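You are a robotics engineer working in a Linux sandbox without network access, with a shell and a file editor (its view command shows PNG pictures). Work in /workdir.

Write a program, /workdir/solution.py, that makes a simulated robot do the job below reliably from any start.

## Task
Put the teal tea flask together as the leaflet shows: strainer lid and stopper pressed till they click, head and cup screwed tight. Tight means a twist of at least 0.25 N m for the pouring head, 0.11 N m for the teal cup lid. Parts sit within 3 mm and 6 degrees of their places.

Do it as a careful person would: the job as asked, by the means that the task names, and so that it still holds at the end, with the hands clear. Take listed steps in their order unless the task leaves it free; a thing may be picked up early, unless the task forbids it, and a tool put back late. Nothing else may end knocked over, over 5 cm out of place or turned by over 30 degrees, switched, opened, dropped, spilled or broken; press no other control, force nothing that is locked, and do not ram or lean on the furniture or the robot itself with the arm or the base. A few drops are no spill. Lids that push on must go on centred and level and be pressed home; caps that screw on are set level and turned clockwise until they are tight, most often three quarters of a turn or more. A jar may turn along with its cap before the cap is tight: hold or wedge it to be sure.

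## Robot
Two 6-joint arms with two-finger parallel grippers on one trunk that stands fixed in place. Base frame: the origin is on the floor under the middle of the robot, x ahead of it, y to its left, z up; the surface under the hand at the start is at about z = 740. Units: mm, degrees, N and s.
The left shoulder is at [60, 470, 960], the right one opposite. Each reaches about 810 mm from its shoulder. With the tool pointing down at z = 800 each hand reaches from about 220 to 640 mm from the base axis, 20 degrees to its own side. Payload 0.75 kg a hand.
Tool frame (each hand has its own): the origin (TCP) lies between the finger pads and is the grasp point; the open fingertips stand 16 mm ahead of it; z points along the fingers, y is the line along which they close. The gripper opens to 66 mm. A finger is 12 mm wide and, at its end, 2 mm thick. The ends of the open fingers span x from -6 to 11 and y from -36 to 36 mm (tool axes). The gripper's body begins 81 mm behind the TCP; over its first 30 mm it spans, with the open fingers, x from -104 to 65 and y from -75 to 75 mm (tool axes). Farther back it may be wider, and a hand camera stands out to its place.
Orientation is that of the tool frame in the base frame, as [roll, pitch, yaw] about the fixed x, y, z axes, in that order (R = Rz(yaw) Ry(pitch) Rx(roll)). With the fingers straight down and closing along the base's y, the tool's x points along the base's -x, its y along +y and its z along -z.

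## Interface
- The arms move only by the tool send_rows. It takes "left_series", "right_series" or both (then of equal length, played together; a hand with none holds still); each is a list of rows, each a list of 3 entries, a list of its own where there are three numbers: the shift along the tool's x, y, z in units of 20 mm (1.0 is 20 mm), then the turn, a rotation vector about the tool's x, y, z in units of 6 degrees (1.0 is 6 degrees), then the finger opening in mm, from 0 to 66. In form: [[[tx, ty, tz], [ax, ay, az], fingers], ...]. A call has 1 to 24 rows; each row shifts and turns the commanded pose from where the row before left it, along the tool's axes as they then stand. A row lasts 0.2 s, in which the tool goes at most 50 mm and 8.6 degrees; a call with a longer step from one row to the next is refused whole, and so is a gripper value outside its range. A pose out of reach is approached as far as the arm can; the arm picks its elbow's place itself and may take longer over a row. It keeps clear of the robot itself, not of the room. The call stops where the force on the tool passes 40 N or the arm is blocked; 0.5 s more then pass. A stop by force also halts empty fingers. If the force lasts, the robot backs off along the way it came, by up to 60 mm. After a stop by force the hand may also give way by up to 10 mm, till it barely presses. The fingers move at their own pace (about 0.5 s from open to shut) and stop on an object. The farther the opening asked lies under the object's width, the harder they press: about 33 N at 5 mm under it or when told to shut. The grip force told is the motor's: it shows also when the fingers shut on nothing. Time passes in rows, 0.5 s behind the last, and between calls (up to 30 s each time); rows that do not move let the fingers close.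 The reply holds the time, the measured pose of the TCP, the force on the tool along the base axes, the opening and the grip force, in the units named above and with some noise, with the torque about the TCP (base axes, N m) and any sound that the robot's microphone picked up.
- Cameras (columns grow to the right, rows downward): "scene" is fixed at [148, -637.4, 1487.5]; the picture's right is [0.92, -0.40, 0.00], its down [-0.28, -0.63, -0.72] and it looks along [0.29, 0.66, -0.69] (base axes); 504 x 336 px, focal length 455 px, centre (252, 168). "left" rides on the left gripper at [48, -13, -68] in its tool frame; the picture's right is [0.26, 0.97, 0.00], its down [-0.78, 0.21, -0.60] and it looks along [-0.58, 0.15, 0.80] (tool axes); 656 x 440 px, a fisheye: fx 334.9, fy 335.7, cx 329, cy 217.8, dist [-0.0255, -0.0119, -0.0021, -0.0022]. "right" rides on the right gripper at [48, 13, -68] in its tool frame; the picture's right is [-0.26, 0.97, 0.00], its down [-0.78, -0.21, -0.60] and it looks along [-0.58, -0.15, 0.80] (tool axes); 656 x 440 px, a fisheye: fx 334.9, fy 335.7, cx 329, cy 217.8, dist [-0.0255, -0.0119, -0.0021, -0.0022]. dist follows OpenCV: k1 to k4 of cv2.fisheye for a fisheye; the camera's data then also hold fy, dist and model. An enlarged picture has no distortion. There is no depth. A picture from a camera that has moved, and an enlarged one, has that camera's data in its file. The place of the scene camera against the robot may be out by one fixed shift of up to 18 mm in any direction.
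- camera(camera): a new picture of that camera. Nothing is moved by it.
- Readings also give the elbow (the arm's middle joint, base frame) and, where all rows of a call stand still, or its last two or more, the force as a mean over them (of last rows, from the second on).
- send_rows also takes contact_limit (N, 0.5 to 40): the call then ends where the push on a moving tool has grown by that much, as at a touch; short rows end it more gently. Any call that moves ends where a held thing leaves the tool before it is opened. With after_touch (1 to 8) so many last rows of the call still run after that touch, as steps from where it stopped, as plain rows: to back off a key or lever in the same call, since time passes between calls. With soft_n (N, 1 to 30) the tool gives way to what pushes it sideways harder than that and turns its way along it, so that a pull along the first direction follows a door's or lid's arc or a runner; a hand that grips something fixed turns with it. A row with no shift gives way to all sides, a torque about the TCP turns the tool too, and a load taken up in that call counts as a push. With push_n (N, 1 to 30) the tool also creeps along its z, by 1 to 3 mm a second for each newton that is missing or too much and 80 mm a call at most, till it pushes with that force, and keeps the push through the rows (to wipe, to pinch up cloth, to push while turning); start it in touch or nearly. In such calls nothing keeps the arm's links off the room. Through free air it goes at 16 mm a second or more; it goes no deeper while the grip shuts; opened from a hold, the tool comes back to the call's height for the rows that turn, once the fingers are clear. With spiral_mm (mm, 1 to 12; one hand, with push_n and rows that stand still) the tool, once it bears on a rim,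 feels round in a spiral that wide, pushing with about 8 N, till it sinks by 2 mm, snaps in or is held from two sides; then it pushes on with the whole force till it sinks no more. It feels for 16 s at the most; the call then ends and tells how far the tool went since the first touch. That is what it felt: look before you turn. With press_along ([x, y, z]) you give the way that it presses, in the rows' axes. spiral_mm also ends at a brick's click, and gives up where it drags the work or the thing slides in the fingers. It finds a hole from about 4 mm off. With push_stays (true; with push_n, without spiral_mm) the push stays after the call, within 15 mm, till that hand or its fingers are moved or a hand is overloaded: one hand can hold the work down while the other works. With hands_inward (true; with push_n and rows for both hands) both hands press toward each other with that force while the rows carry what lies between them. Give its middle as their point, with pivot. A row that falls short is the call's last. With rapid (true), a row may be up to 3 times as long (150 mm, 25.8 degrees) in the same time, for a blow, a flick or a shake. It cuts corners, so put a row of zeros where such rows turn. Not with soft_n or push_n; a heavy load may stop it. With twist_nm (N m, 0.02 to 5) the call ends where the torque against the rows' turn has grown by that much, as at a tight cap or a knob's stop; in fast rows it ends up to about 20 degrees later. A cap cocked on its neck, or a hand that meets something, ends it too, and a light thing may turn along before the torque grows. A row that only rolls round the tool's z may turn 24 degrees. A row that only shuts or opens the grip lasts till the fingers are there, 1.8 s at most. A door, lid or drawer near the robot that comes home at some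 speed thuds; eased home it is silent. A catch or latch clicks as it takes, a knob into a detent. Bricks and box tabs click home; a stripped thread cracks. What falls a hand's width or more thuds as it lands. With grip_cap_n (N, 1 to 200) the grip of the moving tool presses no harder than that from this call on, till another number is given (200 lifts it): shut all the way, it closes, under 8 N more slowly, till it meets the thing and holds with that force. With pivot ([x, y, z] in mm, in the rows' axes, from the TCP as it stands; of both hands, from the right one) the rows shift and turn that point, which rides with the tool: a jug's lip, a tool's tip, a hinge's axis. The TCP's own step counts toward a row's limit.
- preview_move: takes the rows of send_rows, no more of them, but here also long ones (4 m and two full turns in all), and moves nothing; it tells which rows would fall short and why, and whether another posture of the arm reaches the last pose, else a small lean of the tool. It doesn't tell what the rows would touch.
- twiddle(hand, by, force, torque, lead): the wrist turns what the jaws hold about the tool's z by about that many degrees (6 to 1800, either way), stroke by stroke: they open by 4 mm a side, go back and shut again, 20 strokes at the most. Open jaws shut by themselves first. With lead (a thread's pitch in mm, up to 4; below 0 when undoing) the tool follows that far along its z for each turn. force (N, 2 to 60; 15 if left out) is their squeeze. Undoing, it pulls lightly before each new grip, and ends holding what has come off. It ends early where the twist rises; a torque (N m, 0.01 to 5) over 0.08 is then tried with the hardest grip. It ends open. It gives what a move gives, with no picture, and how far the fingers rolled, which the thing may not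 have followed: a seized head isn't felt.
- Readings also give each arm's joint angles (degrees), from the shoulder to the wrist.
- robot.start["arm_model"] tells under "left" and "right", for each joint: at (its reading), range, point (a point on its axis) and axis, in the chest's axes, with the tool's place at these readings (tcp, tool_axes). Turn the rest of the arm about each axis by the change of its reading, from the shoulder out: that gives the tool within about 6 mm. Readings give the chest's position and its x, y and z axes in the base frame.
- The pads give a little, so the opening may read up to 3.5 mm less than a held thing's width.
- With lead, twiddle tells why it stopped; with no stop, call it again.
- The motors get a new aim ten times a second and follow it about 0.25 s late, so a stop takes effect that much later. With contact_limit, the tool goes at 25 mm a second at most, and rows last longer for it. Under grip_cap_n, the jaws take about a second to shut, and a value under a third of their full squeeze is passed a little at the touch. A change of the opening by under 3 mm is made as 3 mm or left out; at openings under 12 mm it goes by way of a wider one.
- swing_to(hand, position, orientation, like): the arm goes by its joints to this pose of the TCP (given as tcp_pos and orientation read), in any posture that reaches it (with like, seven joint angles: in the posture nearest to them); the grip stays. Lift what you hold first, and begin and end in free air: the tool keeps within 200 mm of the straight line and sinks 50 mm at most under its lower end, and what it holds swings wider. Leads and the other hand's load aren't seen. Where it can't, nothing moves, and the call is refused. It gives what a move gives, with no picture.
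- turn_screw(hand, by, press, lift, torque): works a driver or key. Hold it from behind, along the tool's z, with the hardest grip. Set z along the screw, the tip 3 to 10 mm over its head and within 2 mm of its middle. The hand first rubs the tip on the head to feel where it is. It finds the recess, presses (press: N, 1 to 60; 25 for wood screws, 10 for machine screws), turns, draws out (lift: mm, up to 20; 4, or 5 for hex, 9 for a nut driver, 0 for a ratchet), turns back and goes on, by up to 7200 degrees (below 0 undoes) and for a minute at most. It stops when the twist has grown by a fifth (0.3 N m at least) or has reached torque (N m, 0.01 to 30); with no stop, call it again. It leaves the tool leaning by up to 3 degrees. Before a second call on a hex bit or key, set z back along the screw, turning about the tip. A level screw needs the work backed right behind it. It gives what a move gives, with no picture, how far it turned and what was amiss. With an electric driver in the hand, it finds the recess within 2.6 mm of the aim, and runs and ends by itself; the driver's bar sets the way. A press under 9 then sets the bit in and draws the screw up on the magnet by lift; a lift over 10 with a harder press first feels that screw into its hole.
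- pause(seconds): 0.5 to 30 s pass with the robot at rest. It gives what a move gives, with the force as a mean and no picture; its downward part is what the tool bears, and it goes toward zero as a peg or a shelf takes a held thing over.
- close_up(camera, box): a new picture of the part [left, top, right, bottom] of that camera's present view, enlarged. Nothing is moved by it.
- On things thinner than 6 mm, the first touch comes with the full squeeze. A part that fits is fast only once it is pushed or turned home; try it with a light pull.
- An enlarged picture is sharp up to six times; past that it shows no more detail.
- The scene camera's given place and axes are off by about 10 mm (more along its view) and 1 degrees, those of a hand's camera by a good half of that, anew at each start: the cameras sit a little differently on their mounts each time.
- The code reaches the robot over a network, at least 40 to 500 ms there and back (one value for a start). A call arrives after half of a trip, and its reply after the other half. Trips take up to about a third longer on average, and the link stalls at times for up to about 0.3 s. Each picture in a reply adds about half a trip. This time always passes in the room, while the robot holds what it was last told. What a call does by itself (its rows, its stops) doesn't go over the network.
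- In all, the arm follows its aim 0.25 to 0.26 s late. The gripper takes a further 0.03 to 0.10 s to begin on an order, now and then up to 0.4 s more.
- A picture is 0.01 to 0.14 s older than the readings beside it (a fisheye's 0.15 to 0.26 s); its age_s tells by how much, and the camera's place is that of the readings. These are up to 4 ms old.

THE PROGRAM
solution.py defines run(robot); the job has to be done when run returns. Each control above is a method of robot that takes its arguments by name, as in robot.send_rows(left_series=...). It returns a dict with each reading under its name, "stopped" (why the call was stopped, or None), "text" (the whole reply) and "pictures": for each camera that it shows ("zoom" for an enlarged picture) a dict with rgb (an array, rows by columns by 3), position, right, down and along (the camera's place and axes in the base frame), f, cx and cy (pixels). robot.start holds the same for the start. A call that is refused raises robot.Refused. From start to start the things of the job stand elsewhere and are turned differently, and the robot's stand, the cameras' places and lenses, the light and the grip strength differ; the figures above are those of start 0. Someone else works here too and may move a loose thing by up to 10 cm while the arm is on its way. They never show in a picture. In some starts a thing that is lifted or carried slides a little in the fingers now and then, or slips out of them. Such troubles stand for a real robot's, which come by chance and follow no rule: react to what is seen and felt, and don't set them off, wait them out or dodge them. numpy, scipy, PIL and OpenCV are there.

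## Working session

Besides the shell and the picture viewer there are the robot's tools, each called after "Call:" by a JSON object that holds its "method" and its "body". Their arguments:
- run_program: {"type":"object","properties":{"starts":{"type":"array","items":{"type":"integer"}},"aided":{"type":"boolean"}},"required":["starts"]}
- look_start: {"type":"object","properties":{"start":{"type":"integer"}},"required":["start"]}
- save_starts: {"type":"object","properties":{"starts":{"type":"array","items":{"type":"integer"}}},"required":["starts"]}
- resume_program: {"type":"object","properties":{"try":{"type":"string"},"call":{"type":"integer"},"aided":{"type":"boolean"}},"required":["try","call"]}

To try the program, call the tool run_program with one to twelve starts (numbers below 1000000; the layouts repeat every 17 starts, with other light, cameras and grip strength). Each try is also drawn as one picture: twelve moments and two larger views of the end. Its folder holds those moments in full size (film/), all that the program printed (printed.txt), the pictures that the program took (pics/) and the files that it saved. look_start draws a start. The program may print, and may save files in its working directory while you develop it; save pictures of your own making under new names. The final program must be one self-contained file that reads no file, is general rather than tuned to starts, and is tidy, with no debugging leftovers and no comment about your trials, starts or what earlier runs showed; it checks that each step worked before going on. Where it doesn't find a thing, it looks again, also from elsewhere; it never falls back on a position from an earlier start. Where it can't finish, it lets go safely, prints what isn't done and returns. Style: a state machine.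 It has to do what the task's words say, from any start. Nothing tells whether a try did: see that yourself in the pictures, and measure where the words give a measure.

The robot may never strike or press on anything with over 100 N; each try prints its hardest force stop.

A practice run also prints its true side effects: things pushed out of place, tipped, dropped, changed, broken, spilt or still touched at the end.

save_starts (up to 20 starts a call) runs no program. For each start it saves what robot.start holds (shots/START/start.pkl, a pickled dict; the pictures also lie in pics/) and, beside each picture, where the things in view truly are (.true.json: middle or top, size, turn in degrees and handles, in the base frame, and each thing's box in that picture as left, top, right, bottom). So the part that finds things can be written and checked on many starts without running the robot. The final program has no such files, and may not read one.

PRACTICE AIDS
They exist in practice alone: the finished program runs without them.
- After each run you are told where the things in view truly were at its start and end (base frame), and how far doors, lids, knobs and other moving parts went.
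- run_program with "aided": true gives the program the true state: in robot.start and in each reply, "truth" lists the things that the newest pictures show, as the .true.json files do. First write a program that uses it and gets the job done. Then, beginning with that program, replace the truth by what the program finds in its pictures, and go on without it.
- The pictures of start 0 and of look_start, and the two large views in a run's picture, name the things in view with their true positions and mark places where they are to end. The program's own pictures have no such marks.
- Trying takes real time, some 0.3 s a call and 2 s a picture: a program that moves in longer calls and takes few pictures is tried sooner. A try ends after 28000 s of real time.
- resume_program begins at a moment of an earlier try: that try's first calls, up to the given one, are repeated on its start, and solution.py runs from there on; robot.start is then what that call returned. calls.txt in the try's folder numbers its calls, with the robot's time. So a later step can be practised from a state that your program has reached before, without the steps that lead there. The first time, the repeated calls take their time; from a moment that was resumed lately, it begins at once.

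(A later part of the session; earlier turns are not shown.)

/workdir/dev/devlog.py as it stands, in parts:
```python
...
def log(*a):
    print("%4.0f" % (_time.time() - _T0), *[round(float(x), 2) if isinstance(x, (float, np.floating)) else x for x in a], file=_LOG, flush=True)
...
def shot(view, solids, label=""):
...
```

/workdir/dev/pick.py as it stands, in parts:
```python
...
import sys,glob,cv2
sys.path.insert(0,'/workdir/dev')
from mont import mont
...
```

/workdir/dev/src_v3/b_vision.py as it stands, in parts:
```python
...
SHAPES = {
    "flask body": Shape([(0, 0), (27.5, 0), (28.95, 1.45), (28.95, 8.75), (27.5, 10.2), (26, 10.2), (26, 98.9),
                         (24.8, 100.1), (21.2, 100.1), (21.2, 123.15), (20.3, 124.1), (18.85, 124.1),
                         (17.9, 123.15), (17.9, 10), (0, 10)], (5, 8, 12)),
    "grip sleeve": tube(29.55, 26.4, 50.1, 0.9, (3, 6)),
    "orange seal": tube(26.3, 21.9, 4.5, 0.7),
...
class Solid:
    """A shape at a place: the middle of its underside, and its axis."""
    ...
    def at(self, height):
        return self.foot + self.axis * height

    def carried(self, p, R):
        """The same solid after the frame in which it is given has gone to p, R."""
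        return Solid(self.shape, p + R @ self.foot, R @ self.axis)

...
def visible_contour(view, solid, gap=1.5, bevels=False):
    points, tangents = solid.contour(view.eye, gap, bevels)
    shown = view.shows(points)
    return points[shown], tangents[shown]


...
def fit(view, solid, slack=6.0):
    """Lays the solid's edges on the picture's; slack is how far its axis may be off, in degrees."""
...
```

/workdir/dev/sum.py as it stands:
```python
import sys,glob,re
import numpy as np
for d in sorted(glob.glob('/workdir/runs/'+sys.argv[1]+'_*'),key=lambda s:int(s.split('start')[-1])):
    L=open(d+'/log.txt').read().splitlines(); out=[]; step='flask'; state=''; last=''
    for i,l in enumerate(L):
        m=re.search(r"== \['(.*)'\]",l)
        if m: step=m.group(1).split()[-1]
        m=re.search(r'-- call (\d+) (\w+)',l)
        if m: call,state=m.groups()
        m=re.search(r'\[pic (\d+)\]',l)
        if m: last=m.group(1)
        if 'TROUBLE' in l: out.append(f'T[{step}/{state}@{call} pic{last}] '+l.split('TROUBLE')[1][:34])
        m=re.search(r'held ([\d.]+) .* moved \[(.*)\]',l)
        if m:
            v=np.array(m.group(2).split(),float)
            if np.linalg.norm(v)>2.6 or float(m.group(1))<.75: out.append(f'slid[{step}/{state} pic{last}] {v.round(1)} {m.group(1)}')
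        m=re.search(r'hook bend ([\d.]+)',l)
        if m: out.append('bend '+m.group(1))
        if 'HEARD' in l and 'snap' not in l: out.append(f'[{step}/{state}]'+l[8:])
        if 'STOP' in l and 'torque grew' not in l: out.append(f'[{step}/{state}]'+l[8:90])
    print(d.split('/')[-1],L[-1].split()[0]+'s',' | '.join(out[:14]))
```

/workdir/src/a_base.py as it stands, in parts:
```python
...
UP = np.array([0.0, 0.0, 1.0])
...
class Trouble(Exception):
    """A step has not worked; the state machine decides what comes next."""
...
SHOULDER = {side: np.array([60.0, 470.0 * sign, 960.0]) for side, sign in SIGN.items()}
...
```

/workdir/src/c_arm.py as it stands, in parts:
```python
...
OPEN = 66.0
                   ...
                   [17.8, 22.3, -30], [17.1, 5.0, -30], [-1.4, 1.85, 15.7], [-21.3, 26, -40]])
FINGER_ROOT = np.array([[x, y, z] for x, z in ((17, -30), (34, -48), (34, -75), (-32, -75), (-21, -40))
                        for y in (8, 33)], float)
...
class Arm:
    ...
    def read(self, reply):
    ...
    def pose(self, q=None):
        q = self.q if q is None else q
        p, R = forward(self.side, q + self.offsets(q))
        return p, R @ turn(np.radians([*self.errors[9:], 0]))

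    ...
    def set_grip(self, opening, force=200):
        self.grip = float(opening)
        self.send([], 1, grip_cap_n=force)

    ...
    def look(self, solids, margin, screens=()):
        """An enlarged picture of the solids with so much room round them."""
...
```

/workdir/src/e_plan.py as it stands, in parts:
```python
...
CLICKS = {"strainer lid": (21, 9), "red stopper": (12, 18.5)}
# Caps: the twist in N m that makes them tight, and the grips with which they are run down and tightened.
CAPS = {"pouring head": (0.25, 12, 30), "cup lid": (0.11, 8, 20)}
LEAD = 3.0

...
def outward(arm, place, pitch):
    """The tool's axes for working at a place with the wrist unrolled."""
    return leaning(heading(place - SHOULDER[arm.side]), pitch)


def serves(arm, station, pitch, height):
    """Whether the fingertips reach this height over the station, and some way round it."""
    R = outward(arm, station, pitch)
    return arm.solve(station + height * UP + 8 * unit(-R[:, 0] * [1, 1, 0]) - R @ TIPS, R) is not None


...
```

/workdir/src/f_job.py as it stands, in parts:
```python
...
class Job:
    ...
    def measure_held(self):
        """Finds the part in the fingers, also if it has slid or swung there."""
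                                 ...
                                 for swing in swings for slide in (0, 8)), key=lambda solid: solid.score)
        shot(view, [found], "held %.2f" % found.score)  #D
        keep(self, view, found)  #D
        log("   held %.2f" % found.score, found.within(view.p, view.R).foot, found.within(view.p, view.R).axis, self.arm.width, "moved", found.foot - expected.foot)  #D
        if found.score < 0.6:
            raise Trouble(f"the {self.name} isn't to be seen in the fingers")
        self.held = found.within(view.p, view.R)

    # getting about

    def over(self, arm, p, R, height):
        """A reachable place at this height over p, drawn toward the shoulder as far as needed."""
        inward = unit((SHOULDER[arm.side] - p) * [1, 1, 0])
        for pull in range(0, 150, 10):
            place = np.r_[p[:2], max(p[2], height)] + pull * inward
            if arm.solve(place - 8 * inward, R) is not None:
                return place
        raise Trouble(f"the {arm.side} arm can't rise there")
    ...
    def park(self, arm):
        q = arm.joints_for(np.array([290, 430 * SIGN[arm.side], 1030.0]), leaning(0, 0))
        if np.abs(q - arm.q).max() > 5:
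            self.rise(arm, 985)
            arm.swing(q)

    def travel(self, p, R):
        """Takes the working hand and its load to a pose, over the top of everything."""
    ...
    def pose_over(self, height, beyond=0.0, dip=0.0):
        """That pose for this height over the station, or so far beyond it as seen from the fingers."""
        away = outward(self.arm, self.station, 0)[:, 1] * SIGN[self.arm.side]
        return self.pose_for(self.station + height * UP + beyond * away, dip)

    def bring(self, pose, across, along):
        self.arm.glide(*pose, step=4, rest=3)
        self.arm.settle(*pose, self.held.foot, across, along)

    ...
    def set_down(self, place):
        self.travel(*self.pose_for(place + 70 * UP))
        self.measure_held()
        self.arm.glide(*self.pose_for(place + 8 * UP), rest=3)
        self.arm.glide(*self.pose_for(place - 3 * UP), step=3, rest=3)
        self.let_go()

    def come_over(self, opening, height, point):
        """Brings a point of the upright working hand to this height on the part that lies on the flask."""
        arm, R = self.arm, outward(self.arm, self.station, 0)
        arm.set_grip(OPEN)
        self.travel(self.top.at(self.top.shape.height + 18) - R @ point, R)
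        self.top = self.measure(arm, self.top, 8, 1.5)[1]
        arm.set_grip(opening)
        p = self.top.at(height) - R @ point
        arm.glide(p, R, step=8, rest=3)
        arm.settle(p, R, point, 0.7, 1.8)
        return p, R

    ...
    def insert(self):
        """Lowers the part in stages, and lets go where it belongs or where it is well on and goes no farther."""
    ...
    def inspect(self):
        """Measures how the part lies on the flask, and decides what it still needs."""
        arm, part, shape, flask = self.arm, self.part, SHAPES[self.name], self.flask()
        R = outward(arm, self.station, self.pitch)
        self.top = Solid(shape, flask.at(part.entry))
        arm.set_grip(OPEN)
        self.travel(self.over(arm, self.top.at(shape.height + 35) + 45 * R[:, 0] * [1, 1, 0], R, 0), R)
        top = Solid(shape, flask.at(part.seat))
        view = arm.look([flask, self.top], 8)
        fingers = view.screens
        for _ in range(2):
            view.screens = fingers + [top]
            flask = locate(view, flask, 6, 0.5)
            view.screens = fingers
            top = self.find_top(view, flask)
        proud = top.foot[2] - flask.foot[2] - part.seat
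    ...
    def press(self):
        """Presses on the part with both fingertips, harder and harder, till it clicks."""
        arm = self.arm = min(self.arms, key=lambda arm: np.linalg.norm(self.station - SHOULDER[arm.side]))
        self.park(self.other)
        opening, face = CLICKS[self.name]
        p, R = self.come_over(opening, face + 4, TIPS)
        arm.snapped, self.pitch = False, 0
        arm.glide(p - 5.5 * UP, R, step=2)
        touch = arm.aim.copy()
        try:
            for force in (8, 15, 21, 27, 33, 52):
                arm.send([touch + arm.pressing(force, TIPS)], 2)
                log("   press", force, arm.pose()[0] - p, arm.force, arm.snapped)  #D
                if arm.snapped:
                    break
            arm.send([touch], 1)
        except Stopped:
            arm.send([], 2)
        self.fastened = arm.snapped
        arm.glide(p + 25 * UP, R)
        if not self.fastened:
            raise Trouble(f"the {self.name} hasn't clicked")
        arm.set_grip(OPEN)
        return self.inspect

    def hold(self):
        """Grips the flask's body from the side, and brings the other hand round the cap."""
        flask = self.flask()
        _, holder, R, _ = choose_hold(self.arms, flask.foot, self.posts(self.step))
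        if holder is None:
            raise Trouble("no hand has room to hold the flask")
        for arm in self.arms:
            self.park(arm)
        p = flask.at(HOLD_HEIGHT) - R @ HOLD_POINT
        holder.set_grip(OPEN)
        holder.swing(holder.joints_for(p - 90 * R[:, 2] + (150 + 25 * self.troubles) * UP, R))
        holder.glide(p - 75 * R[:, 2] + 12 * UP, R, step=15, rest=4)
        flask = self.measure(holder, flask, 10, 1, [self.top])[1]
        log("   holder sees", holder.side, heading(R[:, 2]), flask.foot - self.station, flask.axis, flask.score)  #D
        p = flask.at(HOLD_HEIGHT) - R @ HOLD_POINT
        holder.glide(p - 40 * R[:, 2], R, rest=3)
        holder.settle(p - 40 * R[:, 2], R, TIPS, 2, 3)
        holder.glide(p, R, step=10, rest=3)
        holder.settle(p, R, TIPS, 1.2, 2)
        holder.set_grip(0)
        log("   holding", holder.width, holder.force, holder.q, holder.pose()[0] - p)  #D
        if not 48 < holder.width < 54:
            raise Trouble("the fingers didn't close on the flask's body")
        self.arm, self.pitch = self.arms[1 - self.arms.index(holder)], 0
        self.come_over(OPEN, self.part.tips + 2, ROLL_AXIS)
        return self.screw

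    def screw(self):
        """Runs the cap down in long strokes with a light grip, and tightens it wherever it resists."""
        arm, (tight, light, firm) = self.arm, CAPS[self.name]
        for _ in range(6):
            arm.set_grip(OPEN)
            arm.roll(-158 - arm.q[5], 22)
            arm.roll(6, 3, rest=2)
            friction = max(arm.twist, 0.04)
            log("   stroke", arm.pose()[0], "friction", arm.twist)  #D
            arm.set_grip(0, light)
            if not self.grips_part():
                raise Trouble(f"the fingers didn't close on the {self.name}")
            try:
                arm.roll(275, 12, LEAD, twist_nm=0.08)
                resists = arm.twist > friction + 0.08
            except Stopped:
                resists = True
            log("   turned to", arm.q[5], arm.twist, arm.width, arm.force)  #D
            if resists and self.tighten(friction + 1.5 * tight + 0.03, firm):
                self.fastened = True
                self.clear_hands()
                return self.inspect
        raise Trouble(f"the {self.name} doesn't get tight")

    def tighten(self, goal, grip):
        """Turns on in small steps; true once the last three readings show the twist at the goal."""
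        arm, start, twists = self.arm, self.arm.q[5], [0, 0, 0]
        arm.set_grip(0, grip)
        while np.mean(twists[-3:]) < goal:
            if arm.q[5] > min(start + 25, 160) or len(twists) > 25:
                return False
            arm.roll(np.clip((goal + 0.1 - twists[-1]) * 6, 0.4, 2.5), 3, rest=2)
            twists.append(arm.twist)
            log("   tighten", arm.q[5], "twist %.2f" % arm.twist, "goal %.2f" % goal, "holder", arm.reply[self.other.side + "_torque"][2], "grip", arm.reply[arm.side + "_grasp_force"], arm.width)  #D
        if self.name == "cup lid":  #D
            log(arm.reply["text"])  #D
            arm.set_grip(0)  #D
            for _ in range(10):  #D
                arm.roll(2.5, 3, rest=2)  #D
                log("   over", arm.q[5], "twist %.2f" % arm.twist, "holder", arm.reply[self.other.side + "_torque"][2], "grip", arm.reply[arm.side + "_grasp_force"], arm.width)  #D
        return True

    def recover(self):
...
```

View /tmp/a.png

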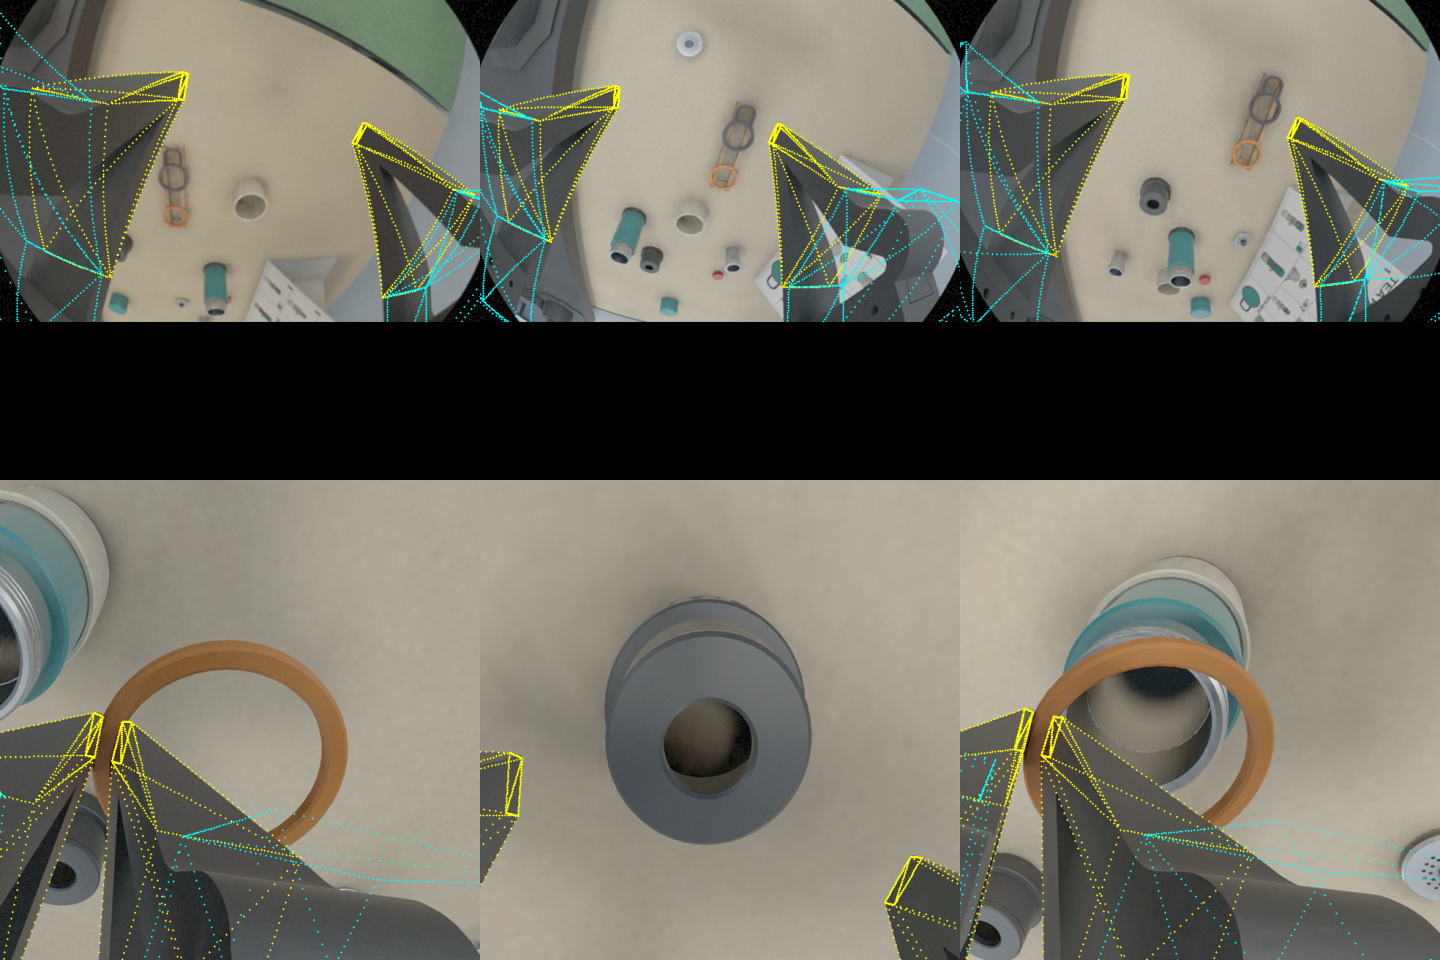

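```bash
cd /workdir && cat > dev/ed.py <<'E'
a_='/workdir/src/a_base.py'; b_='/workdir/src/b_vision.py'; c='/workdir/src/c_arm.py'; d='/workdir/src/d_bench.py'; e='/workdir/src/e_plan.py'; f='/workdir/src/f_job.py'
def sub(f,a,b):
    s=open(f).read(); assert s.count(a)==1,(s.count(a),f,a); open(f,'w').write(s.replace(a,b))
def between(f,a,b,new):
    s=open(f).read(); i=s.index(a); j=s.index(b,i) if b else len(s); open(f,'w').write(s[:i]+new+s[j:])
E
python3 - <<'E'
import sys; sys.path.insert(0,'/workdir/dev')
from ed import *
sub(c,'((17, -30), (34, -48), (34, -75), (-32, -75), (-21, -40))','((17, -30), (23, -48), (23, -75), (-32, -75), (-21, -40))')
between(f,'        if self.name == "cup lid":  #D','        return True\n','')
sub(f,'self.tighten(friction + 1.5 * tight + 0.03, firm)','self.tighten(friction + tight + SPARE_TWIST, firm)')
sub(e,'"cup lid": (0.11, 8, 20)}\nLEAD = 3.0','"cup lid": (0.11, 8, 25)}\nLEAD, SPARE_TWIST = 3.0, 0.16')
sub(f,'''    def come_over(self''','''    def use_nearer_hand(self):
        self.arm = min(self.arms, key=lambda arm: np.linalg.norm(self.station - SHOULDER[arm.side]))
        self.park(self.other)

    def come_over(self''')
sub(f,'''        arm = self.arm = min(self.arms, key=lambda arm: np.linalg.norm(self.station - SHOULDER[arm.side]))
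        self.park(self.other)
        opening, face = CLICKS[self.name]
''','''        self.use_nearer_hand()
        arm, (opening, face) = self.arm, CLICKS[self.name]
''')
sub(f,'arm.snapped, self.pitch = False, 0','arm.snapped = False')
sub(f,'''        arm, part, shape, flask = self.arm, self.part, SHAPES[self.name], self.flask()
        R = outward(arm, self.station, self.pitch)
        self.top = Solid(shape, flask.at(part.entry))
        arm.set_grip(OPEN)
        self.travel(self.over(arm, self.top.at(shape.height + 35) + 45 * R[:, 0] * [1, 1, 0], R, 0), R)
''','''        if not serves(self.arm, self.station, 0, 160):
            self.use_nearer_hand()
        arm, part, shape, flask = self.arm, self.part, SHAPES[self.name], self.flask()
        R = outward(arm, self.station, 0)
        self.top = Solid(shape, flask.at(part.entry))
        arm.set_grip(OPEN)
        self.travel(self.over(arm, self.top.at(shape.height + 35) + 45 * R[:, 0], R, 0), R)
''')
sub(f,'self.arm, self.pitch = self.arms[1 - self.arms.index(holder)], 0','self.arm = self.arms[1 - self.arms.index(holder)]')
sub(f,'''        self.measure_held()
        self.bring(self.pose_over(part.entry + 4), 0.45, 2)
''','''        self.measure_held()
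        self.check_flask()
        self.bring(self.pose_over(part.entry + 4), 0.45, 2)
''')
sub(f,'''        self.measure_held()
        self.bring(self.pose_over(rim + 9, 3, 0.3), 0.7, 2)
''','''        self.measure_held()
        self.check_flask()
        self.bring(self.pose_over(rim + 9, 3, 0.3), 0.7, 2)
''')
sub(f,'''    # getting about
''','''    def check_flask(self):
        """Makes sure that the flask still stands under the held part."""
        view = self.arm.look([self.flask()], 8, [self.held.carried(*self.arm.pose())])
        found = fit(view, self.flask(), 0.5)
        shot(view, [found], "check %.2f" % found.score)  #D
        log("   check %.2f" % found.score, found.at(self.part.entry) - self.station - self.part.entry * UP, len(visible_contour(view, self.flask())[0]))  #D
        if found.score < 0.0:
            raise Trouble("the flask isn't where it was last seen")

    # getting about
''')
E
python3 dev/build.py dev/devlog.py
```

```text
(no output)
```

Call:
{"method": "run_program", "body": {"starts": [7,9,13,12,14,15,16,0,24,26,30,20]}}

```text
start 7: the program ran to its end; ended at 646 s after 385 calls; force stops 0; side effects: none; picture: runs/026_start7/film.png
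truly, at the start (base frame, mm): teal flask body middle [547.0, -208.0, 802.0], turned 63.0 degrees; grip sleeve middle [556.0, 148.0, 765.0], turned 6.0 degrees; orange seal middle [440.0, 121.0, 754.0], turned -88.0 degrees; carry ring middle [437.0, 220.0, 755.0], turned 92.0 degrees; leaf basket middle [408.0, 25.0, 770.0], turned 85.0 degrees; strainer lid middle [531.0, 14.0, 750.0], turned -149.0 degrees; pouring head middle [335.0, 146.0, 764.0], turned 107.0 degrees; red stopper middle [471.0, -63.0, 749.0], turned 100.0 degrees; teal cup lid middle [250.0, -17.0, 765.0], turned -164.0 degrees; ring rest middle [438.0, 176.0, 746.0], turned -88.0 degrees; leaflet middle [761.0, 24.0, 873.0], turned -95.0 degrees
truly, at the end (base frame, mm): teal flask body middle [337.0, -139.0, 802.0], turned 112.0 degrees; grip sleeve middle [337.0, -139.0, 775.0], turned -29.0 degrees; orange seal middle [335.0, -138.0, 860.0], turned -32.0 degrees; carry ring middle [437.0, 220.0, 755.0], turned 92.0 degrees; leaf basket middle [408.0, 25.0, 770.0], turned 85.0 degrees; strainer lid middle [531.0, 14.0, 750.0], turned -149.0 degrees; pouring head middle [335.0, 146.0, 764.0], turned 107.0 degrees; red stopper middle [471.0, -63.0, 749.0], turned 100.0 degrees; teal cup lid middle [250.0, -17.0, 765.0], turned -164.0 degrees; ring rest middle [438.0, 176.0, 746.0], turned -88.0 degrees
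Trouble: the orange seal isn't to be seen on the flask
Trouble: the orange seal isn't to be seen on the flask
Trouble: the orange seal isn't to be seen on the flask
Trouble: the orange seal isn't to be seen on the flask
Trouble: the orange seal isn't to be seen on the flask
Not done: orange seal, carry ring, leaf basket, strainer lid, pouring head, red stopper, cup lid

start 9: the program ran to its end; ended at 587 s after 345 calls; force stops 0; side effects: none; picture: runs/026_start9/film.png
truly, at the start (base frame, mm): teal flask body middle [453.0, -16.0, 802.0], turned -51.0 degrees; grip sleeve middle [306.0, 237.0, 765.0], turned -168.0 degrees; orange seal middle [525.0, 195.0, 754.0], turned -68.0 degrees; carry ring middle [488.0, 287.0, 755.0], turned 112.0 degrees; leaf basket middle [615.0, -141.0, 770.0], turned 141.0 degrees; strainer lid middle [377.0, 79.0, 750.0], turned 108.0 degrees; pouring head middle [320.0, -311.0, 764.0], turned -46.0 degrees; red stopper middle [547.0, 81.0, 749.0], turned 174.0 degrees; teal cup lid middle [332.0, 0.0, 765.0], turned -96.0 degrees; ring rest middle [505.0, 246.0, 746.0], turned -68.0 degrees
truly, at the end (base frame, mm): teal flask body middle [515.0, 134.0, 775.0], turned -11.0 degrees; grip sleeve middle [513.0, 111.0, 771.0], turned -5.0 degrees; carry ring middle [487.0, 288.0, 755.0], turned 111.0 degrees; leaf basket middle [615.0, -141.0, 770.0], turned 141.0 degrees; strainer lid middle [377.0, 79.0, 750.0], turned 108.0 degrees; pouring head middle [320.0, -311.0, 764.0], turned -46.0 degrees; red stopper middle [554.0, 83.0, 749.0], turned 171.0 degrees; teal cup lid middle [332.0, 0.0, 765.0], turned -96.0 degrees; ring rest middle [505.0, 248.0, 746.0], turned -68.0 degrees
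Trouble: the orange seal isn't to be seen on the flask
Trouble: not found: orange seal, flask body
Trouble: not found: orange seal, flask body
Trouble: not found: orange seal, flask body
Trouble: not found: orange seal, flask body
Not done: orange seal, carry ring, leaf basket, strainer lid, pouring head, red stopper, cup lid

start 13: the program ran to its end; ended at 980 s after 552 calls; force stops 0; side effects: none; picture: runs/026_start13/film.png
truly, at the start (base frame, mm): teal flask body middle [494.0, -5.0, 802.0], turned -46.0 degrees; grip sleeve middle [495.0, 222.0, 765.0], turned 126.0 degrees; orange seal middle [378.0, 139.0, 754.0], turned -76.0 degrees; carry ring middle [354.0, 236.0, 755.0], turned 104.0 degrees; leaf basket middle [523.0, -261.0, 770.0], turned -136.0 degrees; strainer lid middle [441.0, -178.0, 750.0], turned 115.0 degrees; pouring head middle [267.0, 18.0, 764.0], turned -13.0 degrees; red stopper middle [552.0, -118.0, 749.0], turned 0.0 degrees; teal cup lid middle [258.0, -245.0, 765.0], turned -11.0 degrees; ring rest middle [365.0, 192.0, 746.0], turned -76.0 degrees
truly, at the end (base frame, mm): teal flask body middle [397.0, -37.0, 802.0], turned -36.0 degrees; grip sleeve middle [397.0, -37.0, 775.0], turned 106.0 degrees; orange seal middle [397.0, -37.0, 842.0], turned -88.0 degrees; carry ring middle [395.0, -23.0, 847.0], turned 97.0 degrees; pouring head middle [397.0, -37.0, 874.0], turned -128.0 degrees; red stopper middle [397.0, -37.0, 902.0], turned 14.0 degrees; teal cup lid middle [397.0, -37.0, 892.0], turned 44.0 degrees; ring rest middle [365.0, 192.0, 746.0], turned -76.0 degrees
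Trouble: a part isn't where it was last seen
The flask is put together.

start 12: the program ran to its end; ended at 668 s after 357 calls; force stops 0; side effects: none; picture: runs/026_start12/film.png
truly, at the start (base frame, mm): teal flask body middle [353.0, 187.0, 802.0], turned 28.0 degrees; grip sleeve middle [617.0, 410.0, 765.0], turned 173.0 degrees; orange seal middle [506.0, 253.0, 754.0], turned -55.0 degrees; carry ring middle [449.0, 335.0, 755.0], turned 125.0 degrees; leaf basket middle [452.0, 173.0, 770.0], turned 179.0 degrees; strainer lid middle [345.0, 408.0, 750.0], turned -65.0 degrees; pouring head middle [474.0, 70.0, 764.0], turned 152.0 degrees; red stopper middle [551.0, 79.0, 749.0], turned -177.0 degrees; teal cup lid middle [503.0, -55.0, 765.0], turned 151.0 degrees; ring rest middle [474.0, 298.0, 746.0], turned -55.0 degrees
truly, at the end (base frame, mm): teal flask body middle [325.0, -19.0, 802.0], turned 9.0 degrees; grip sleeve middle [324.0, -19.0, 775.0], turned 124.0 degrees; orange seal middle [506.0, 253.0, 754.0], turned -55.0 degrees; carry ring middle [449.0, 335.0, 755.0], turned 125.0 degrees; leaf basket middle [452.0, 173.0, 770.0], turned 179.0 degrees; strainer lid middle [345.0, 408.0, 750.0], turned -65.0 degrees; pouring head middle [474.0, 70.0, 764.0], turned 152.0 degrees; red stopper middle [551.0, 79.0, 749.0], turned -177.0 degrees; teal cup lid middle [503.0, -55.0, 765.0], turned 151.0 degrees; ring rest middle [474.0, 298.0, 746.0], turned -55.0 degrees
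Trouble: the grip sleeve isn't to be seen on the flask
Trouble: the grip sleeve isn't to be seen on the flask
Trouble: the grip sleeve isn't to be seen on the flask
Trouble: the grip sleeve isn't to be seen on the flask
Trouble: the grip sleeve isn't to be seen on the flask
Not done: grip sleeve, orange seal, carry ring, leaf basket, strainer lid, pouring head, red stopper, cup lid

start 14: the program ran to its end; ended at 911 s after 518 calls; force stops 0; side effects: none; picture: runs/026_start14/film.png
truly, at the start (base frame, mm): teal flask body middle [415.0, -114.0, 802.0], turned -82.0 degrees; grip sleeve middle [280.0, 136.0, 765.0], turned 11.0 degrees; orange seal middle [478.0, -19.0, 754.0], turned -123.0 degrees; carry ring middle [532.0, 65.0, 755.0], turned 57.0 degrees; leaf basket middle [601.0, 224.0, 770.0], turned -25.0 degrees; strainer lid middle [626.0, 143.0, 750.0], turned -44.0 degrees; pouring head middle [508.0, -262.0, 764.0], turned 66.0 degrees; red stopper middle [603.0, -242.0, 749.0], turned -119.0 degrees; teal cup lid middle [584.0, -162.0, 765.0], turned 148.0 degrees
truly, at the end (base frame, mm): teal flask body middle [315.0, -25.0, 802.0], turned -69.0 degrees; grip sleeve middle [315.0, -24.0, 775.0], turned -56.0 degrees; orange seal middle [315.0, -25.0, 842.0], turned -136.0 degrees; carry ring middle [325.0, -14.0, 847.0], turned 48.0 degrees; leaf basket middle [315.0, -24.0, 844.0], turned -82.0 degrees; strainer lid middle [315.0, -24.0, 879.0], turned -91.0 degrees; pouring head middle [315.0, -25.0, 874.0], turned 117.0 degrees; teal cup lid middle [315.0, -25.0, 892.0], turned 19.0 degrees
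The flask is put together.

start 15: the program ran to its end; ended at 873 s after 516 calls; force stops 0; side effects: none; picture: runs/026_start15/film.png
truly, at the start (base frame, mm): teal flask body middle [586.0, 243.0, 802.0], turned -124.0 degrees; grip sleeve middle [528.0, 370.0, 765.0], turned -32.0 degrees; orange seal middle [426.0, 259.0, 754.0], turned -83.0 degrees; carry ring middle [414.0, 358.0, 755.0], turned 97.0 degrees; leaf basket middle [423.0, 49.0, 770.0], turned -106.0 degrees; strainer lid middle [510.0, -110.0, 750.0], turned 51.0 degrees; pouring head middle [562.0, 48.0, 764.0], turned -49.0 degrees; red stopper middle [395.0, -28.0, 749.0], turned 38.0 degrees; teal cup lid middle [384.0, -192.0, 765.0], turned 48.0 degrees; ring rest middle [420.0, 314.0, 746.0], turned -83.0 degrees; leaflet middle [755.0, -48.0, 873.0], turned -101.0 degrees
truly, at the end (base frame, mm): teal flask body middle [297.0, 104.0, 802.0], turned -160.0 degrees; grip sleeve middle [297.0, 104.0, 775.0], turned -8.0 degrees; orange seal middle [297.0, 104.0, 842.0], turned -115.0 degrees; carry ring middle [295.0, 119.0, 847.0], turned 98.0 degrees; strainer lid middle [297.0, 104.0, 879.0], turned 78.0 degrees; pouring head middle [297.0, 104.0, 874.0], turned -71.0 degrees; teal cup lid middle [297.0, 104.0, 892.0], turned -107.0 degrees; ring rest middle [419.0, 314.0, 746.0], turned -83.0 degrees
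The flask is put together.

start 16: the program ran to its end; ended at 909 s after 509 calls; force stops 0; side effects: none; picture: runs/026_start16/film.png
truly, at the start (base frame, mm): teal flask body middle [519.0, -43.0, 802.0], turned 46.0 degrees; grip sleeve middle [561.0, 107.0, 765.0], turned 14.0 degrees; orange seal middle [387.0, 126.0, 754.0], turned -98.0 degrees; carry ring middle [401.0, 225.0, 755.0], turned 82.0 degrees; leaf basket middle [333.0, -93.0, 770.0], turned -116.0 degrees; strainer lid middle [531.0, 198.0, 750.0], turned 35.0 degrees; pouring head middle [382.0, -180.0, 764.0], turned -92.0 degrees; red stopper middle [406.0, -88.0, 749.0], turned 75.0 degrees; teal cup lid middle [586.0, -194.0, 765.0], turned 7.0 degrees; ring rest middle [394.0, 181.0, 746.0], turned -98.0 degrees
truly, at the end (base frame, mm): teal flask body middle [297.0, 23.0, 802.0], turned 77.0 degrees; grip sleeve middle [297.0, 23.0, 775.0], turned -36.0 degrees; carry ring middle [293.0, 37.0, 847.0], turned 105.0 degrees; leaf basket middle [297.0, 24.0, 844.0], turned -128.0 degrees; strainer lid middle [297.0, 24.0, 879.0], turned 66.0 degrees; pouring head middle [297.0, 23.0, 874.0], turned -67.0 degrees; red stopper middle [297.0, 23.0, 902.0], turned 86.0 degrees; teal cup lid middle [297.0, 23.0, 892.0], turned -121.0 degrees; ring rest middle [395.0, 181.0, 746.0], turned -98.0 degrees
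The flask is put together.

start 0: the program ran to its end; ended at 1037 s after 527 calls; force stops 0; side effects: none; picture: runs/026_start0/film.png
truly, at the start (base frame, mm): teal flask body middle [337.0, 57.0, 802.0], turned -6.0 degrees; grip sleeve middle [463.0, 205.0, 765.0], turned 173.0 degrees; orange seal middle [350.0, 140.0, 754.0], turned -88.0 degrees; carry ring middle [347.0, 240.0, 755.0], turned 92.0 degrees; leaf basket middle [549.0, -13.0, 770.0], turned 101.0 degrees; strainer lid middle [515.0, 114.0, 750.0], turned -171.0 degrees; pouring head middle [443.0, -157.0, 764.0], turned 158.0 degrees; red stopper middle [493.0, -246.0, 749.0], turned -60.0 degrees; teal cup lid middle [417.0, -57.0, 765.0], turned 156.0 degrees; ring rest middle [348.0, 195.0, 746.0], turned -88.0 degrees
truly, at the end (base frame, mm): teal flask body middle [283.0, 21.0, 802.0], turned -15.0 degrees; grip sleeve middle [283.0, 21.0, 775.0], turned 142.0 degrees; carry ring middle [287.0, 34.0, 847.0], turned 72.0 degrees; leaf basket middle [283.0, 20.0, 844.0], turned 122.0 degrees; strainer lid middle [283.0, 20.0, 879.0], turned -159.0 degrees; pouring head middle [283.0, 21.0, 874.0], turned 175.0 degrees; red stopper middle [283.0, 21.0, 902.0], turned -16.0 degrees; teal cup lid middle [283.0, 21.0, 892.0], turned -20.0 degrees; ring rest middle [349.0, 195.0, 746.0], turned -88.0 degrees
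The flask is put together.

start 24: the program ran to its end; ended at 976 s after 595 calls; force stops 0; side effects: none; picture: runs/026_start24/film.png
truly, at the start (base frame, mm): teal flask body middle [547.0, -208.0, 802.0], turned 63.0 degrees; grip sleeve middle [556.0, 148.0, 765.0], turned 6.0 degrees; orange seal middle [440.0, 121.0, 754.0], turned -88.0 degrees; carry ring middle [437.0, 220.0, 755.0], turned 92.0 degrees; leaf basket middle [408.0, 25.0, 770.0], turned 85.0 degrees; strainer lid middle [531.0, 14.0, 750.0], turned -149.0 degrees; pouring head middle [335.0, 146.0, 764.0], turned 107.0 degrees; red stopper middle [471.0, -63.0, 749.0], turned 100.0 degrees; teal cup lid middle [250.0, -17.0, 765.0], turned -164.0 degrees; ring rest middle [438.0, 176.0, 746.0], turned -88.0 degrees
truly, at the end (base frame, mm): teal flask body middle [337.0, -141.0, 802.0], turned 110.0 degrees; grip sleeve middle [337.0, -141.0, 775.0], turned 92.0 degrees; orange seal middle [338.0, -141.0, 842.0], turned -40.0 degrees; carry ring middle [338.0, -155.0, 847.0], turned -87.0 degrees; pouring head middle [337.0, -141.0, 874.0], turned 81.0 degrees; teal cup lid middle [337.0, -141.0, 892.0], turned -118.0 degrees; ring rest middle [437.0, 177.0, 746.0], turned -89.0 degrees
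Trouble: the grip sleeve doesn't go on
The flask is put together.

start 26: the program ran to its end; ended at 393 s after 211 calls; force stops 0; side effects: tf carry is still touched; picture: runs/026_start26/film.png
truly, at the start (base frame, mm): teal flask body middle [453.0, -16.0, 802.0], turned -51.0 degrees; grip sleeve middle [306.0, 237.0, 765.0], turned -168.0 degrees; orange seal middle [525.0, 195.0, 754.0], turned -68.0 degrees; carry ring middle [488.0, 287.0, 755.0], turned 112.0 degrees; leaf basket middle [615.0, -141.0, 770.0], turned 141.0 degrees; strainer lid middle [377.0, 79.0, 750.0], turned 108.0 degrees; pouring head middle [320.0, -311.0, 764.0], turned -46.0 degrees; red stopper middle [547.0, 81.0, 749.0], turned 174.0 degrees; teal cup lid middle [332.0, 0.0, 765.0], turned -96.0 degrees; ring rest middle [505.0, 246.0, 746.0], turned -68.0 degrees
truly, at the end (base frame, mm): teal flask body middle [460.0, -105.0, 802.0], turned -58.0 degrees; grip sleeve middle [461.0, -105.0, 775.0], turned -22.0 degrees; orange seal middle [461.0, -106.0, 842.0], turned -77.0 degrees; carry ring middle [286.0, -153.0, 846.0], turned -59.0 degrees; leaf basket middle [615.0, -141.0, 770.0], turned 141.0 degrees; strainer lid middle [377.0, 79.0, 750.0], turned 108.0 degrees; pouring head middle [320.0, -311.0, 764.0], turned -46.0 degrees; red stopper middle [547.0, 81.0, 749.0], turned 174.0 degrees; teal cup lid middle [332.0, 0.0, 765.0], turned -96.0 degrees
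Trouble: the carry ring doesn't go on
Trouble: the left hand has fallen short of its place
Trouble: the left hand has fallen short of its place
Trouble: the left hand has fallen short of its place
Trouble: the left hand has fallen short of its place
Trouble: the left hand has fallen short of its place
Trouble: the left hand has fallen short of its place
Trouble: the left hand has fallen short of its place
Not done: carry ring, leaf basket, strainer lid, pouring head, red stopper, cup lid

start 30: the program ran to its end; ended at 354 s after 203 calls; force stops 0; side effects: none; picture: runs/026_start30/film.png
truly, at the start (base frame, mm): teal flask body middle [494.0, -5.0, 802.0], turned -46.0 degrees; grip sleeve middle [495.0, 222.0, 765.0], turned 126.0 degrees; orange seal middle [378.0, 139.0, 754.0], turned -76.0 degrees; carry ring middle [354.0, 236.0, 755.0], turned 104.0 degrees; leaf basket middle [523.0, -261.0, 770.0], turned -136.0 degrees; strainer lid middle [441.0, -178.0, 750.0], turned 115.0 degrees; pouring head middle [267.0, 18.0, 764.0], turned -13.0 degrees; red stopper middle [552.0, -118.0, 749.0], turned 0.0 degrees; teal cup lid middle [258.0, -245.0, 765.0], turned -11.0 degrees; ring rest middle [365.0, 192.0, 746.0], turned -76.0 degrees; leaflet middle [731.0, -132.0, 873.0], turned -81.0 degrees
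truly, at the end (base frame, mm): teal flask body middle [586.0, -94.0, 767.0], turned -143.0 degrees; grip sleeve middle [495.0, 222.0, 765.0], turned 126.0 degrees; orange seal middle [378.0, 139.0, 754.0], turned -76.0 degrees; carry ring middle [354.0, 236.0, 755.0], turned 104.0 degrees; leaf basket middle [523.0, -261.0, 770.0], turned -136.0 degrees; strainer lid middle [441.0, -178.0, 750.0], turned 115.0 degrees; pouring head middle [267.0, 18.0, 764.0], turned -13.0 degrees; red stopper middle [524.0, -228.0, 749.0], turned 60.0 degrees; teal cup lid middle [258.0, -245.0, 765.0], turned -11.0 degrees; ring rest middle [365.0, 192.0, 746.0], turned -76.0 degrees
Trouble: the right arm was stopped in row 9 (right hand): the held thing left the tool; the commanded pose is now the measured one
Trouble: the right hand has fallen short of its place
Trouble: not found: flask body, leaf basket
Trouble: not found: flask body, leaf basket
Trouble: not found: flask body, leaf basket
Not done: grip sleeve, orange seal, carry ring, leaf basket, strainer lid, pouring head, red stopper, cup lid

start 20: the program ran to its end; ended at 665 s after 388 calls; force stops 0; side effects: none; picture: runs/026_start20/film.png
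truly, at the start (base frame, mm): teal flask body middle [503.0, -97.0, 802.0], turned 137.0 degrees; grip sleeve middle [306.0, 144.0, 765.0], turned 79.0 degrees; orange seal middle [505.0, 258.0, 754.0], turned -72.0 degrees; carry ring middle [474.0, 352.0, 755.0], turned 108.0 degrees; leaf basket middle [379.0, -96.0, 770.0], turned 15.0 degrees; strainer lid middle [424.0, 143.0, 750.0], turned 48.0 degrees; pouring head middle [470.0, 34.0, 764.0], turned 165.0 degrees; red stopper middle [382.0, -11.0, 749.0], turned 107.0 degrees; teal cup lid middle [405.0, -174.0, 765.0], turned -23.0 degrees; ring rest middle [488.0, 310.0, 746.0], turned -72.0 degrees
truly, at the end (base frame, mm): teal flask body middle [279.0, 17.0, 802.0], turned 164.0 degrees; grip sleeve middle [279.0, 17.0, 775.0], turned 35.0 degrees; orange seal middle [279.0, 17.0, 842.0], turned -89.0 degrees; carry ring middle [279.0, 31.0, 863.0], turned 92.0 degrees; leaf basket middle [379.0, -96.0, 770.0], turned 15.0 degrees; strainer lid middle [424.0, 143.0, 750.0], turned 48.0 degrees; pouring head middle [470.0, 34.0, 764.0], turned 165.0 degrees; red stopper middle [382.0, -11.0, 749.0], turned 107.0 degrees; teal cup lid middle [405.0, -174.0, 765.0], turned -23.0 degrees; ring rest middle [487.0, 310.0, 746.0], turned -72.0 degrees
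Trouble: the carry ring isn't to be seen on the flask
Trouble: no hand has room to take the carry ring
Trouble: no hand has room to take the carry ring
Trouble: a part isn't where it was last seen
Trouble: no hand has room to take the carry ring
Not done: carry ring, leaf basket, strainer lid, pouring head, red stopper, cup lid
```

```bash
cd /workdir; python3 dev/sum.py 026 | cut -c1-520; grep -h "   check" runs/026_start{0,15}/log.txt | cut -c1-60 | paste - - -
```

```text
026_start0 1975s slid[sleeve/align pic6] [ 1.1 -2.1  2.1] 0.94 | bend 0.03 | slid[lid/align pic64] [-0.2  1.1  3.1] 0.95
026_start7 974s slid[seal/align pic13] [-1.4  2.3  0.4] 0.94 | bend 1.62 | T[seal/inspect@138 pic19]  the orange seal isn't to be seen  | T[seal/inspect@199 pic20]  the orange seal isn't to be seen  | T[seal/inspect@258 pic21]  the orange seal isn't to be seen  | T[seal/inspect@317 pic22]  the orange seal isn't to be seen  | T[seal/inspect@376 pic23]  the orange seal isn't to be seen 
026_start9 893s slid[seal/align pic13] [-2.7  3.1  1.5] 0.89 | bend 1.19 | [seal/inspect]HEARD thud, thud | T[seal/inspect@134 pic19]  the orange seal isn't to be seen  | T[seal/survey@145 pic19]  not found: orange seal, flask bod | T[seal/survey@195 pic19]  not found: orange seal, flask bod | T[seal/survey@245 pic19]  not found: orange seal, flask bod | T[seal/survey@295 pic19]  not found: orange seal, flask bod
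026_start12 995s T[sleeve/inspect@111 pic10]  the grip sleeve isn't to be seen  | T[sleeve/inspect@171 pic11]  the grip sleeve isn't to be seen  | T[sleeve/inspect@230 pic12]  the grip sleeve isn't to be seen  | T[sleeve/inspect@289 pic13]  the grip sleeve isn't to be seen  | T[sleeve/inspect@348 pic14]  the grip sleeve isn't to be seen 
026_start13 1939s T[sleeve/take@58 pic4]  a part isn't where it was last se | bend 0.2 | slid[basket/align pic30] [-0.1 -0.5  2.8] 0.94 | slid[head/align pic46] [-1.  -1.3  2.4] 0.93
026_start14 1881s slid[flask/place_flask pic3] [ 0.4  0.6 -6.4] 0.96 | bend 0.03 | slid[ring/align pic22] [1.5 1.4 2.4] 0.95 | slid[basket/align pic29] [-2.2  2.4 -0.2] 0.91
026_start15 1749s bend 0.07 | slid[basket/align pic29] [1.8 1.  4.1] 0.89
026_start16 1897s bend 0.09
026_start20 996s bend 0.08 | T[ring/inspect@169 pic26]  the carry ring isn't to be seen o | T[ring/take@229 pic26]  no hand has room to take the carr | T[ring/take@279 pic26]  no hand has room to take the carr | T[ring/take@329 pic27]  a part isn't where it was last se | T[ring/take@388 pic27]  no hand has room to take the carr
026_start24 1957s T[sleeve/insert@87 pic9]  the grip sleeve doesn't go on | slid[sleeve/recover pic10] [-1.3  2.3  0. ] 0.95 | bend 0.08 | slid[stopper/align pic62] [0.8 2.2 5. ] 0.91
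026_start26 682s bend 0.17 | T[ring/insert@167 pic25]  the carry ring doesn't go on | T[ring/recover@168 pic26]  the left hand has fallen short of | T[ring/recover@175 pic26]  the left hand has fallen short of | T[ring/recover@179 pic27]  the left hand has fallen short of | T[ring/recover@186 pic28]  the left hand has fallen short of | T[ring/recover@193 pic29]  the left hand has fallen short of | T[ring/recover@200 pic30]  the left hand has fallen short of | T[ring/recover@207 pic30]  the left hand has fallen shor
026_start30 618s [flask/take]STOP right stopped in row 9 (right hand): the held thing left the tool; the comman | T[flask/take@38 pic2]  the right arm was stopped in row  | T[flask/recover@48 pic2]  the right hand has fallen short o | T[flask/survey@53 pic2]  not found: flask body, leaf baske | T[flask/survey@103 pic2]  not found: flask body, leaf baske | T[flask/survey@153 pic2]  not found: flask body, leaf baske
 341    check 0.89 [0.1  0.07 0.09] 295	 458    check 0.79 [0.07 0.2  0.29] 439	 566    check 0.66 [ 0.27 -0.05  0.2 ] 497
 654    check 0.62 [ 0.25  0.13 -0.27] 219	 745    check 0.76 [ 1.42 -0.42 -0.  ] 497	 880    check 0.79 [ 0.44  0.07 -1.8 ] 204
1520    check 0.95 [-0.09 -0.    0.48] 307	1650    check 0.95 [-0.25 -0.31 -0.25] 199	 320    check 0.81 [ 0.1  -0.05 -0.08] 288
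 423    check 0.90 [0.4  0.16 0.09] 389	 522    check 0.74 [-0.17 -0.29 -0.08] 461	 608    check 0.71 [ 0.76  0.74 -0.08] 447
 712    check 0.68 [-0.42 -0.27  0.59] 503	 817    check 0.76 [-0.26 -1.45 -0.61] 252	1279    check 0.87 [-0.06  0.11  0.09] 452
1403    check 0.88 [0.17 0.21 0.25] 97		
```

```bash
cd /workdir && for s in 7 9; do grep -v settle runs/026_start$s/log.txt | awk '/orange seal.\]/{p=1} p' | head -34 | grep -v "pic\|note" | cut -c1-170; echo; done
```

```text
 326 == ['orange seal']
 326 -- call 100 take
 326    grip orange seal left score 3 yaw -120 pitch 27
 349    gripped 3.5 10.4 [ 5.3  25.38 19.14] [-0.45 -0.01 -0.89]
 354 -- call 112 align
 369    held 0.94 [ 6.14 24.25 17.8 ] [-0.42 -0.04 -0.91] 3.5 moved [-1.43  2.28  0.37]
 376 -- call 119 hook
 381    held 0.92 [ 6.11 24.18 17.71] [-0.42 -0.04 -0.91] 3.5 moved [-0.41  1.56 -0.57]
 383    check 0.86 [0.28 0.31 0.13] 546
 405    held 0.89 [ 5.52 24.15 17.3 ] [-0.41 -0.06 -0.91] 3.5 moved [-0.12  0.92  0.37]
 405    hook bend 1.62
 429    hooked [ -0.42  -0.29 119.65] [ 0.9   0.4  -0.15]
 437 -- call 138 inspect
 454    inspect [ 338.29 -138.32  739.08] 0.79 [0.86 5.64 9.66] tilt 33.66 0.44 False
 454 TROUBLE the orange seal isn't to be seen on the flask
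 454 -- call 145 recover
 464 -- call 149 survey
 527 survey {'carry ring': (4, 440.0, 207.0), 'pouring head': (4, 337.0, 148.0), 'red stopper': (2, 473.0, -62.0), 'cup lid': (2, 253.0, -15.0), 'strainer lid': (2, 534.0
 588 survey {'strainer lid': (8, 535.0, 16.0), 'red stopper': (6, 474.0, -62.0), 'carry ring': (7, 441.0, 207.0), 'cup lid': (5, 253.0, -15.0), 'pouring head': (6, 338.0,
 588 -- call 199 inspect
 597    inspect [ 339.13 -138.46  739.61] 0.79 [ 5.78  6.2  10.67] tilt 18.73 0.42 False
 597 TROUBLE the orange seal isn't to be seen on the flask

 324 == ['orange seal']
 324 -- call 100 take
 324    grip orange seal left score 2 yaw -30 pitch 36
 347    gripped 3.5 13.3 [ 5.33 24.69 19.88] [-0.59 -0.01 -0.81]
 351 -- call 114 align
 364    held 0.89 [ 7.28 24.26 16.35] [-0.58 -0.06 -0.81] 3.5 moved [-2.73  3.08  1.48]
 370 -- call 121 hook
 375    held 0.94 [ 7.12 24.29 16.46] [-0.58 -0.06 -0.81] 3.5 moved [-0.78 -0.02 -0.07]
 377    check 0.94 [-0.43 -0.77  1.56] 469
 387    held 0.89 [ 6.64 24.27 16.26] [-0.57 -0.08 -0.82] 3.4 moved [-0.59 -0.15  0.14]
 387    hook bend 1.19
 400    hooked [ -0.43  -1.61 121.88] [ 0.81  0.56 -0.18]
 410 -- call 134 inspect
 420    HEARD thud, thud
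 432    inspect [468.69 -75.69 731.16] 0.01 [-5.91  1.43 34.21] tilt 0.68 0.04 False
 432 TROUBLE the orange seal isn't to be seen on the flask
 432 -- call 141 recover
 441 -- call 145 survey
 508 survey {'cup lid': (4, 331.0, 2.0), 'strainer lid': (4, 376.0, 82.0), 'carry ring': (3, 490.0, 278.0), 'leaf basket': (3, 615.0, -136.0), 'pouring head': (2, 320.0, 
 565 survey {'cup lid': (8, 332.0, 2.0), 'strainer lid': (8, 376.0, 82.0), 'carry ring': (6, 490.0, 277.0), 'leaf basket': (7, 616.0, -137.0), 'red stopper': (7, 553.0, 8
 565 TROUBLE not found: orange seal, flask body
 565 -- call 195 recover
 565 -- call 195 survey
```

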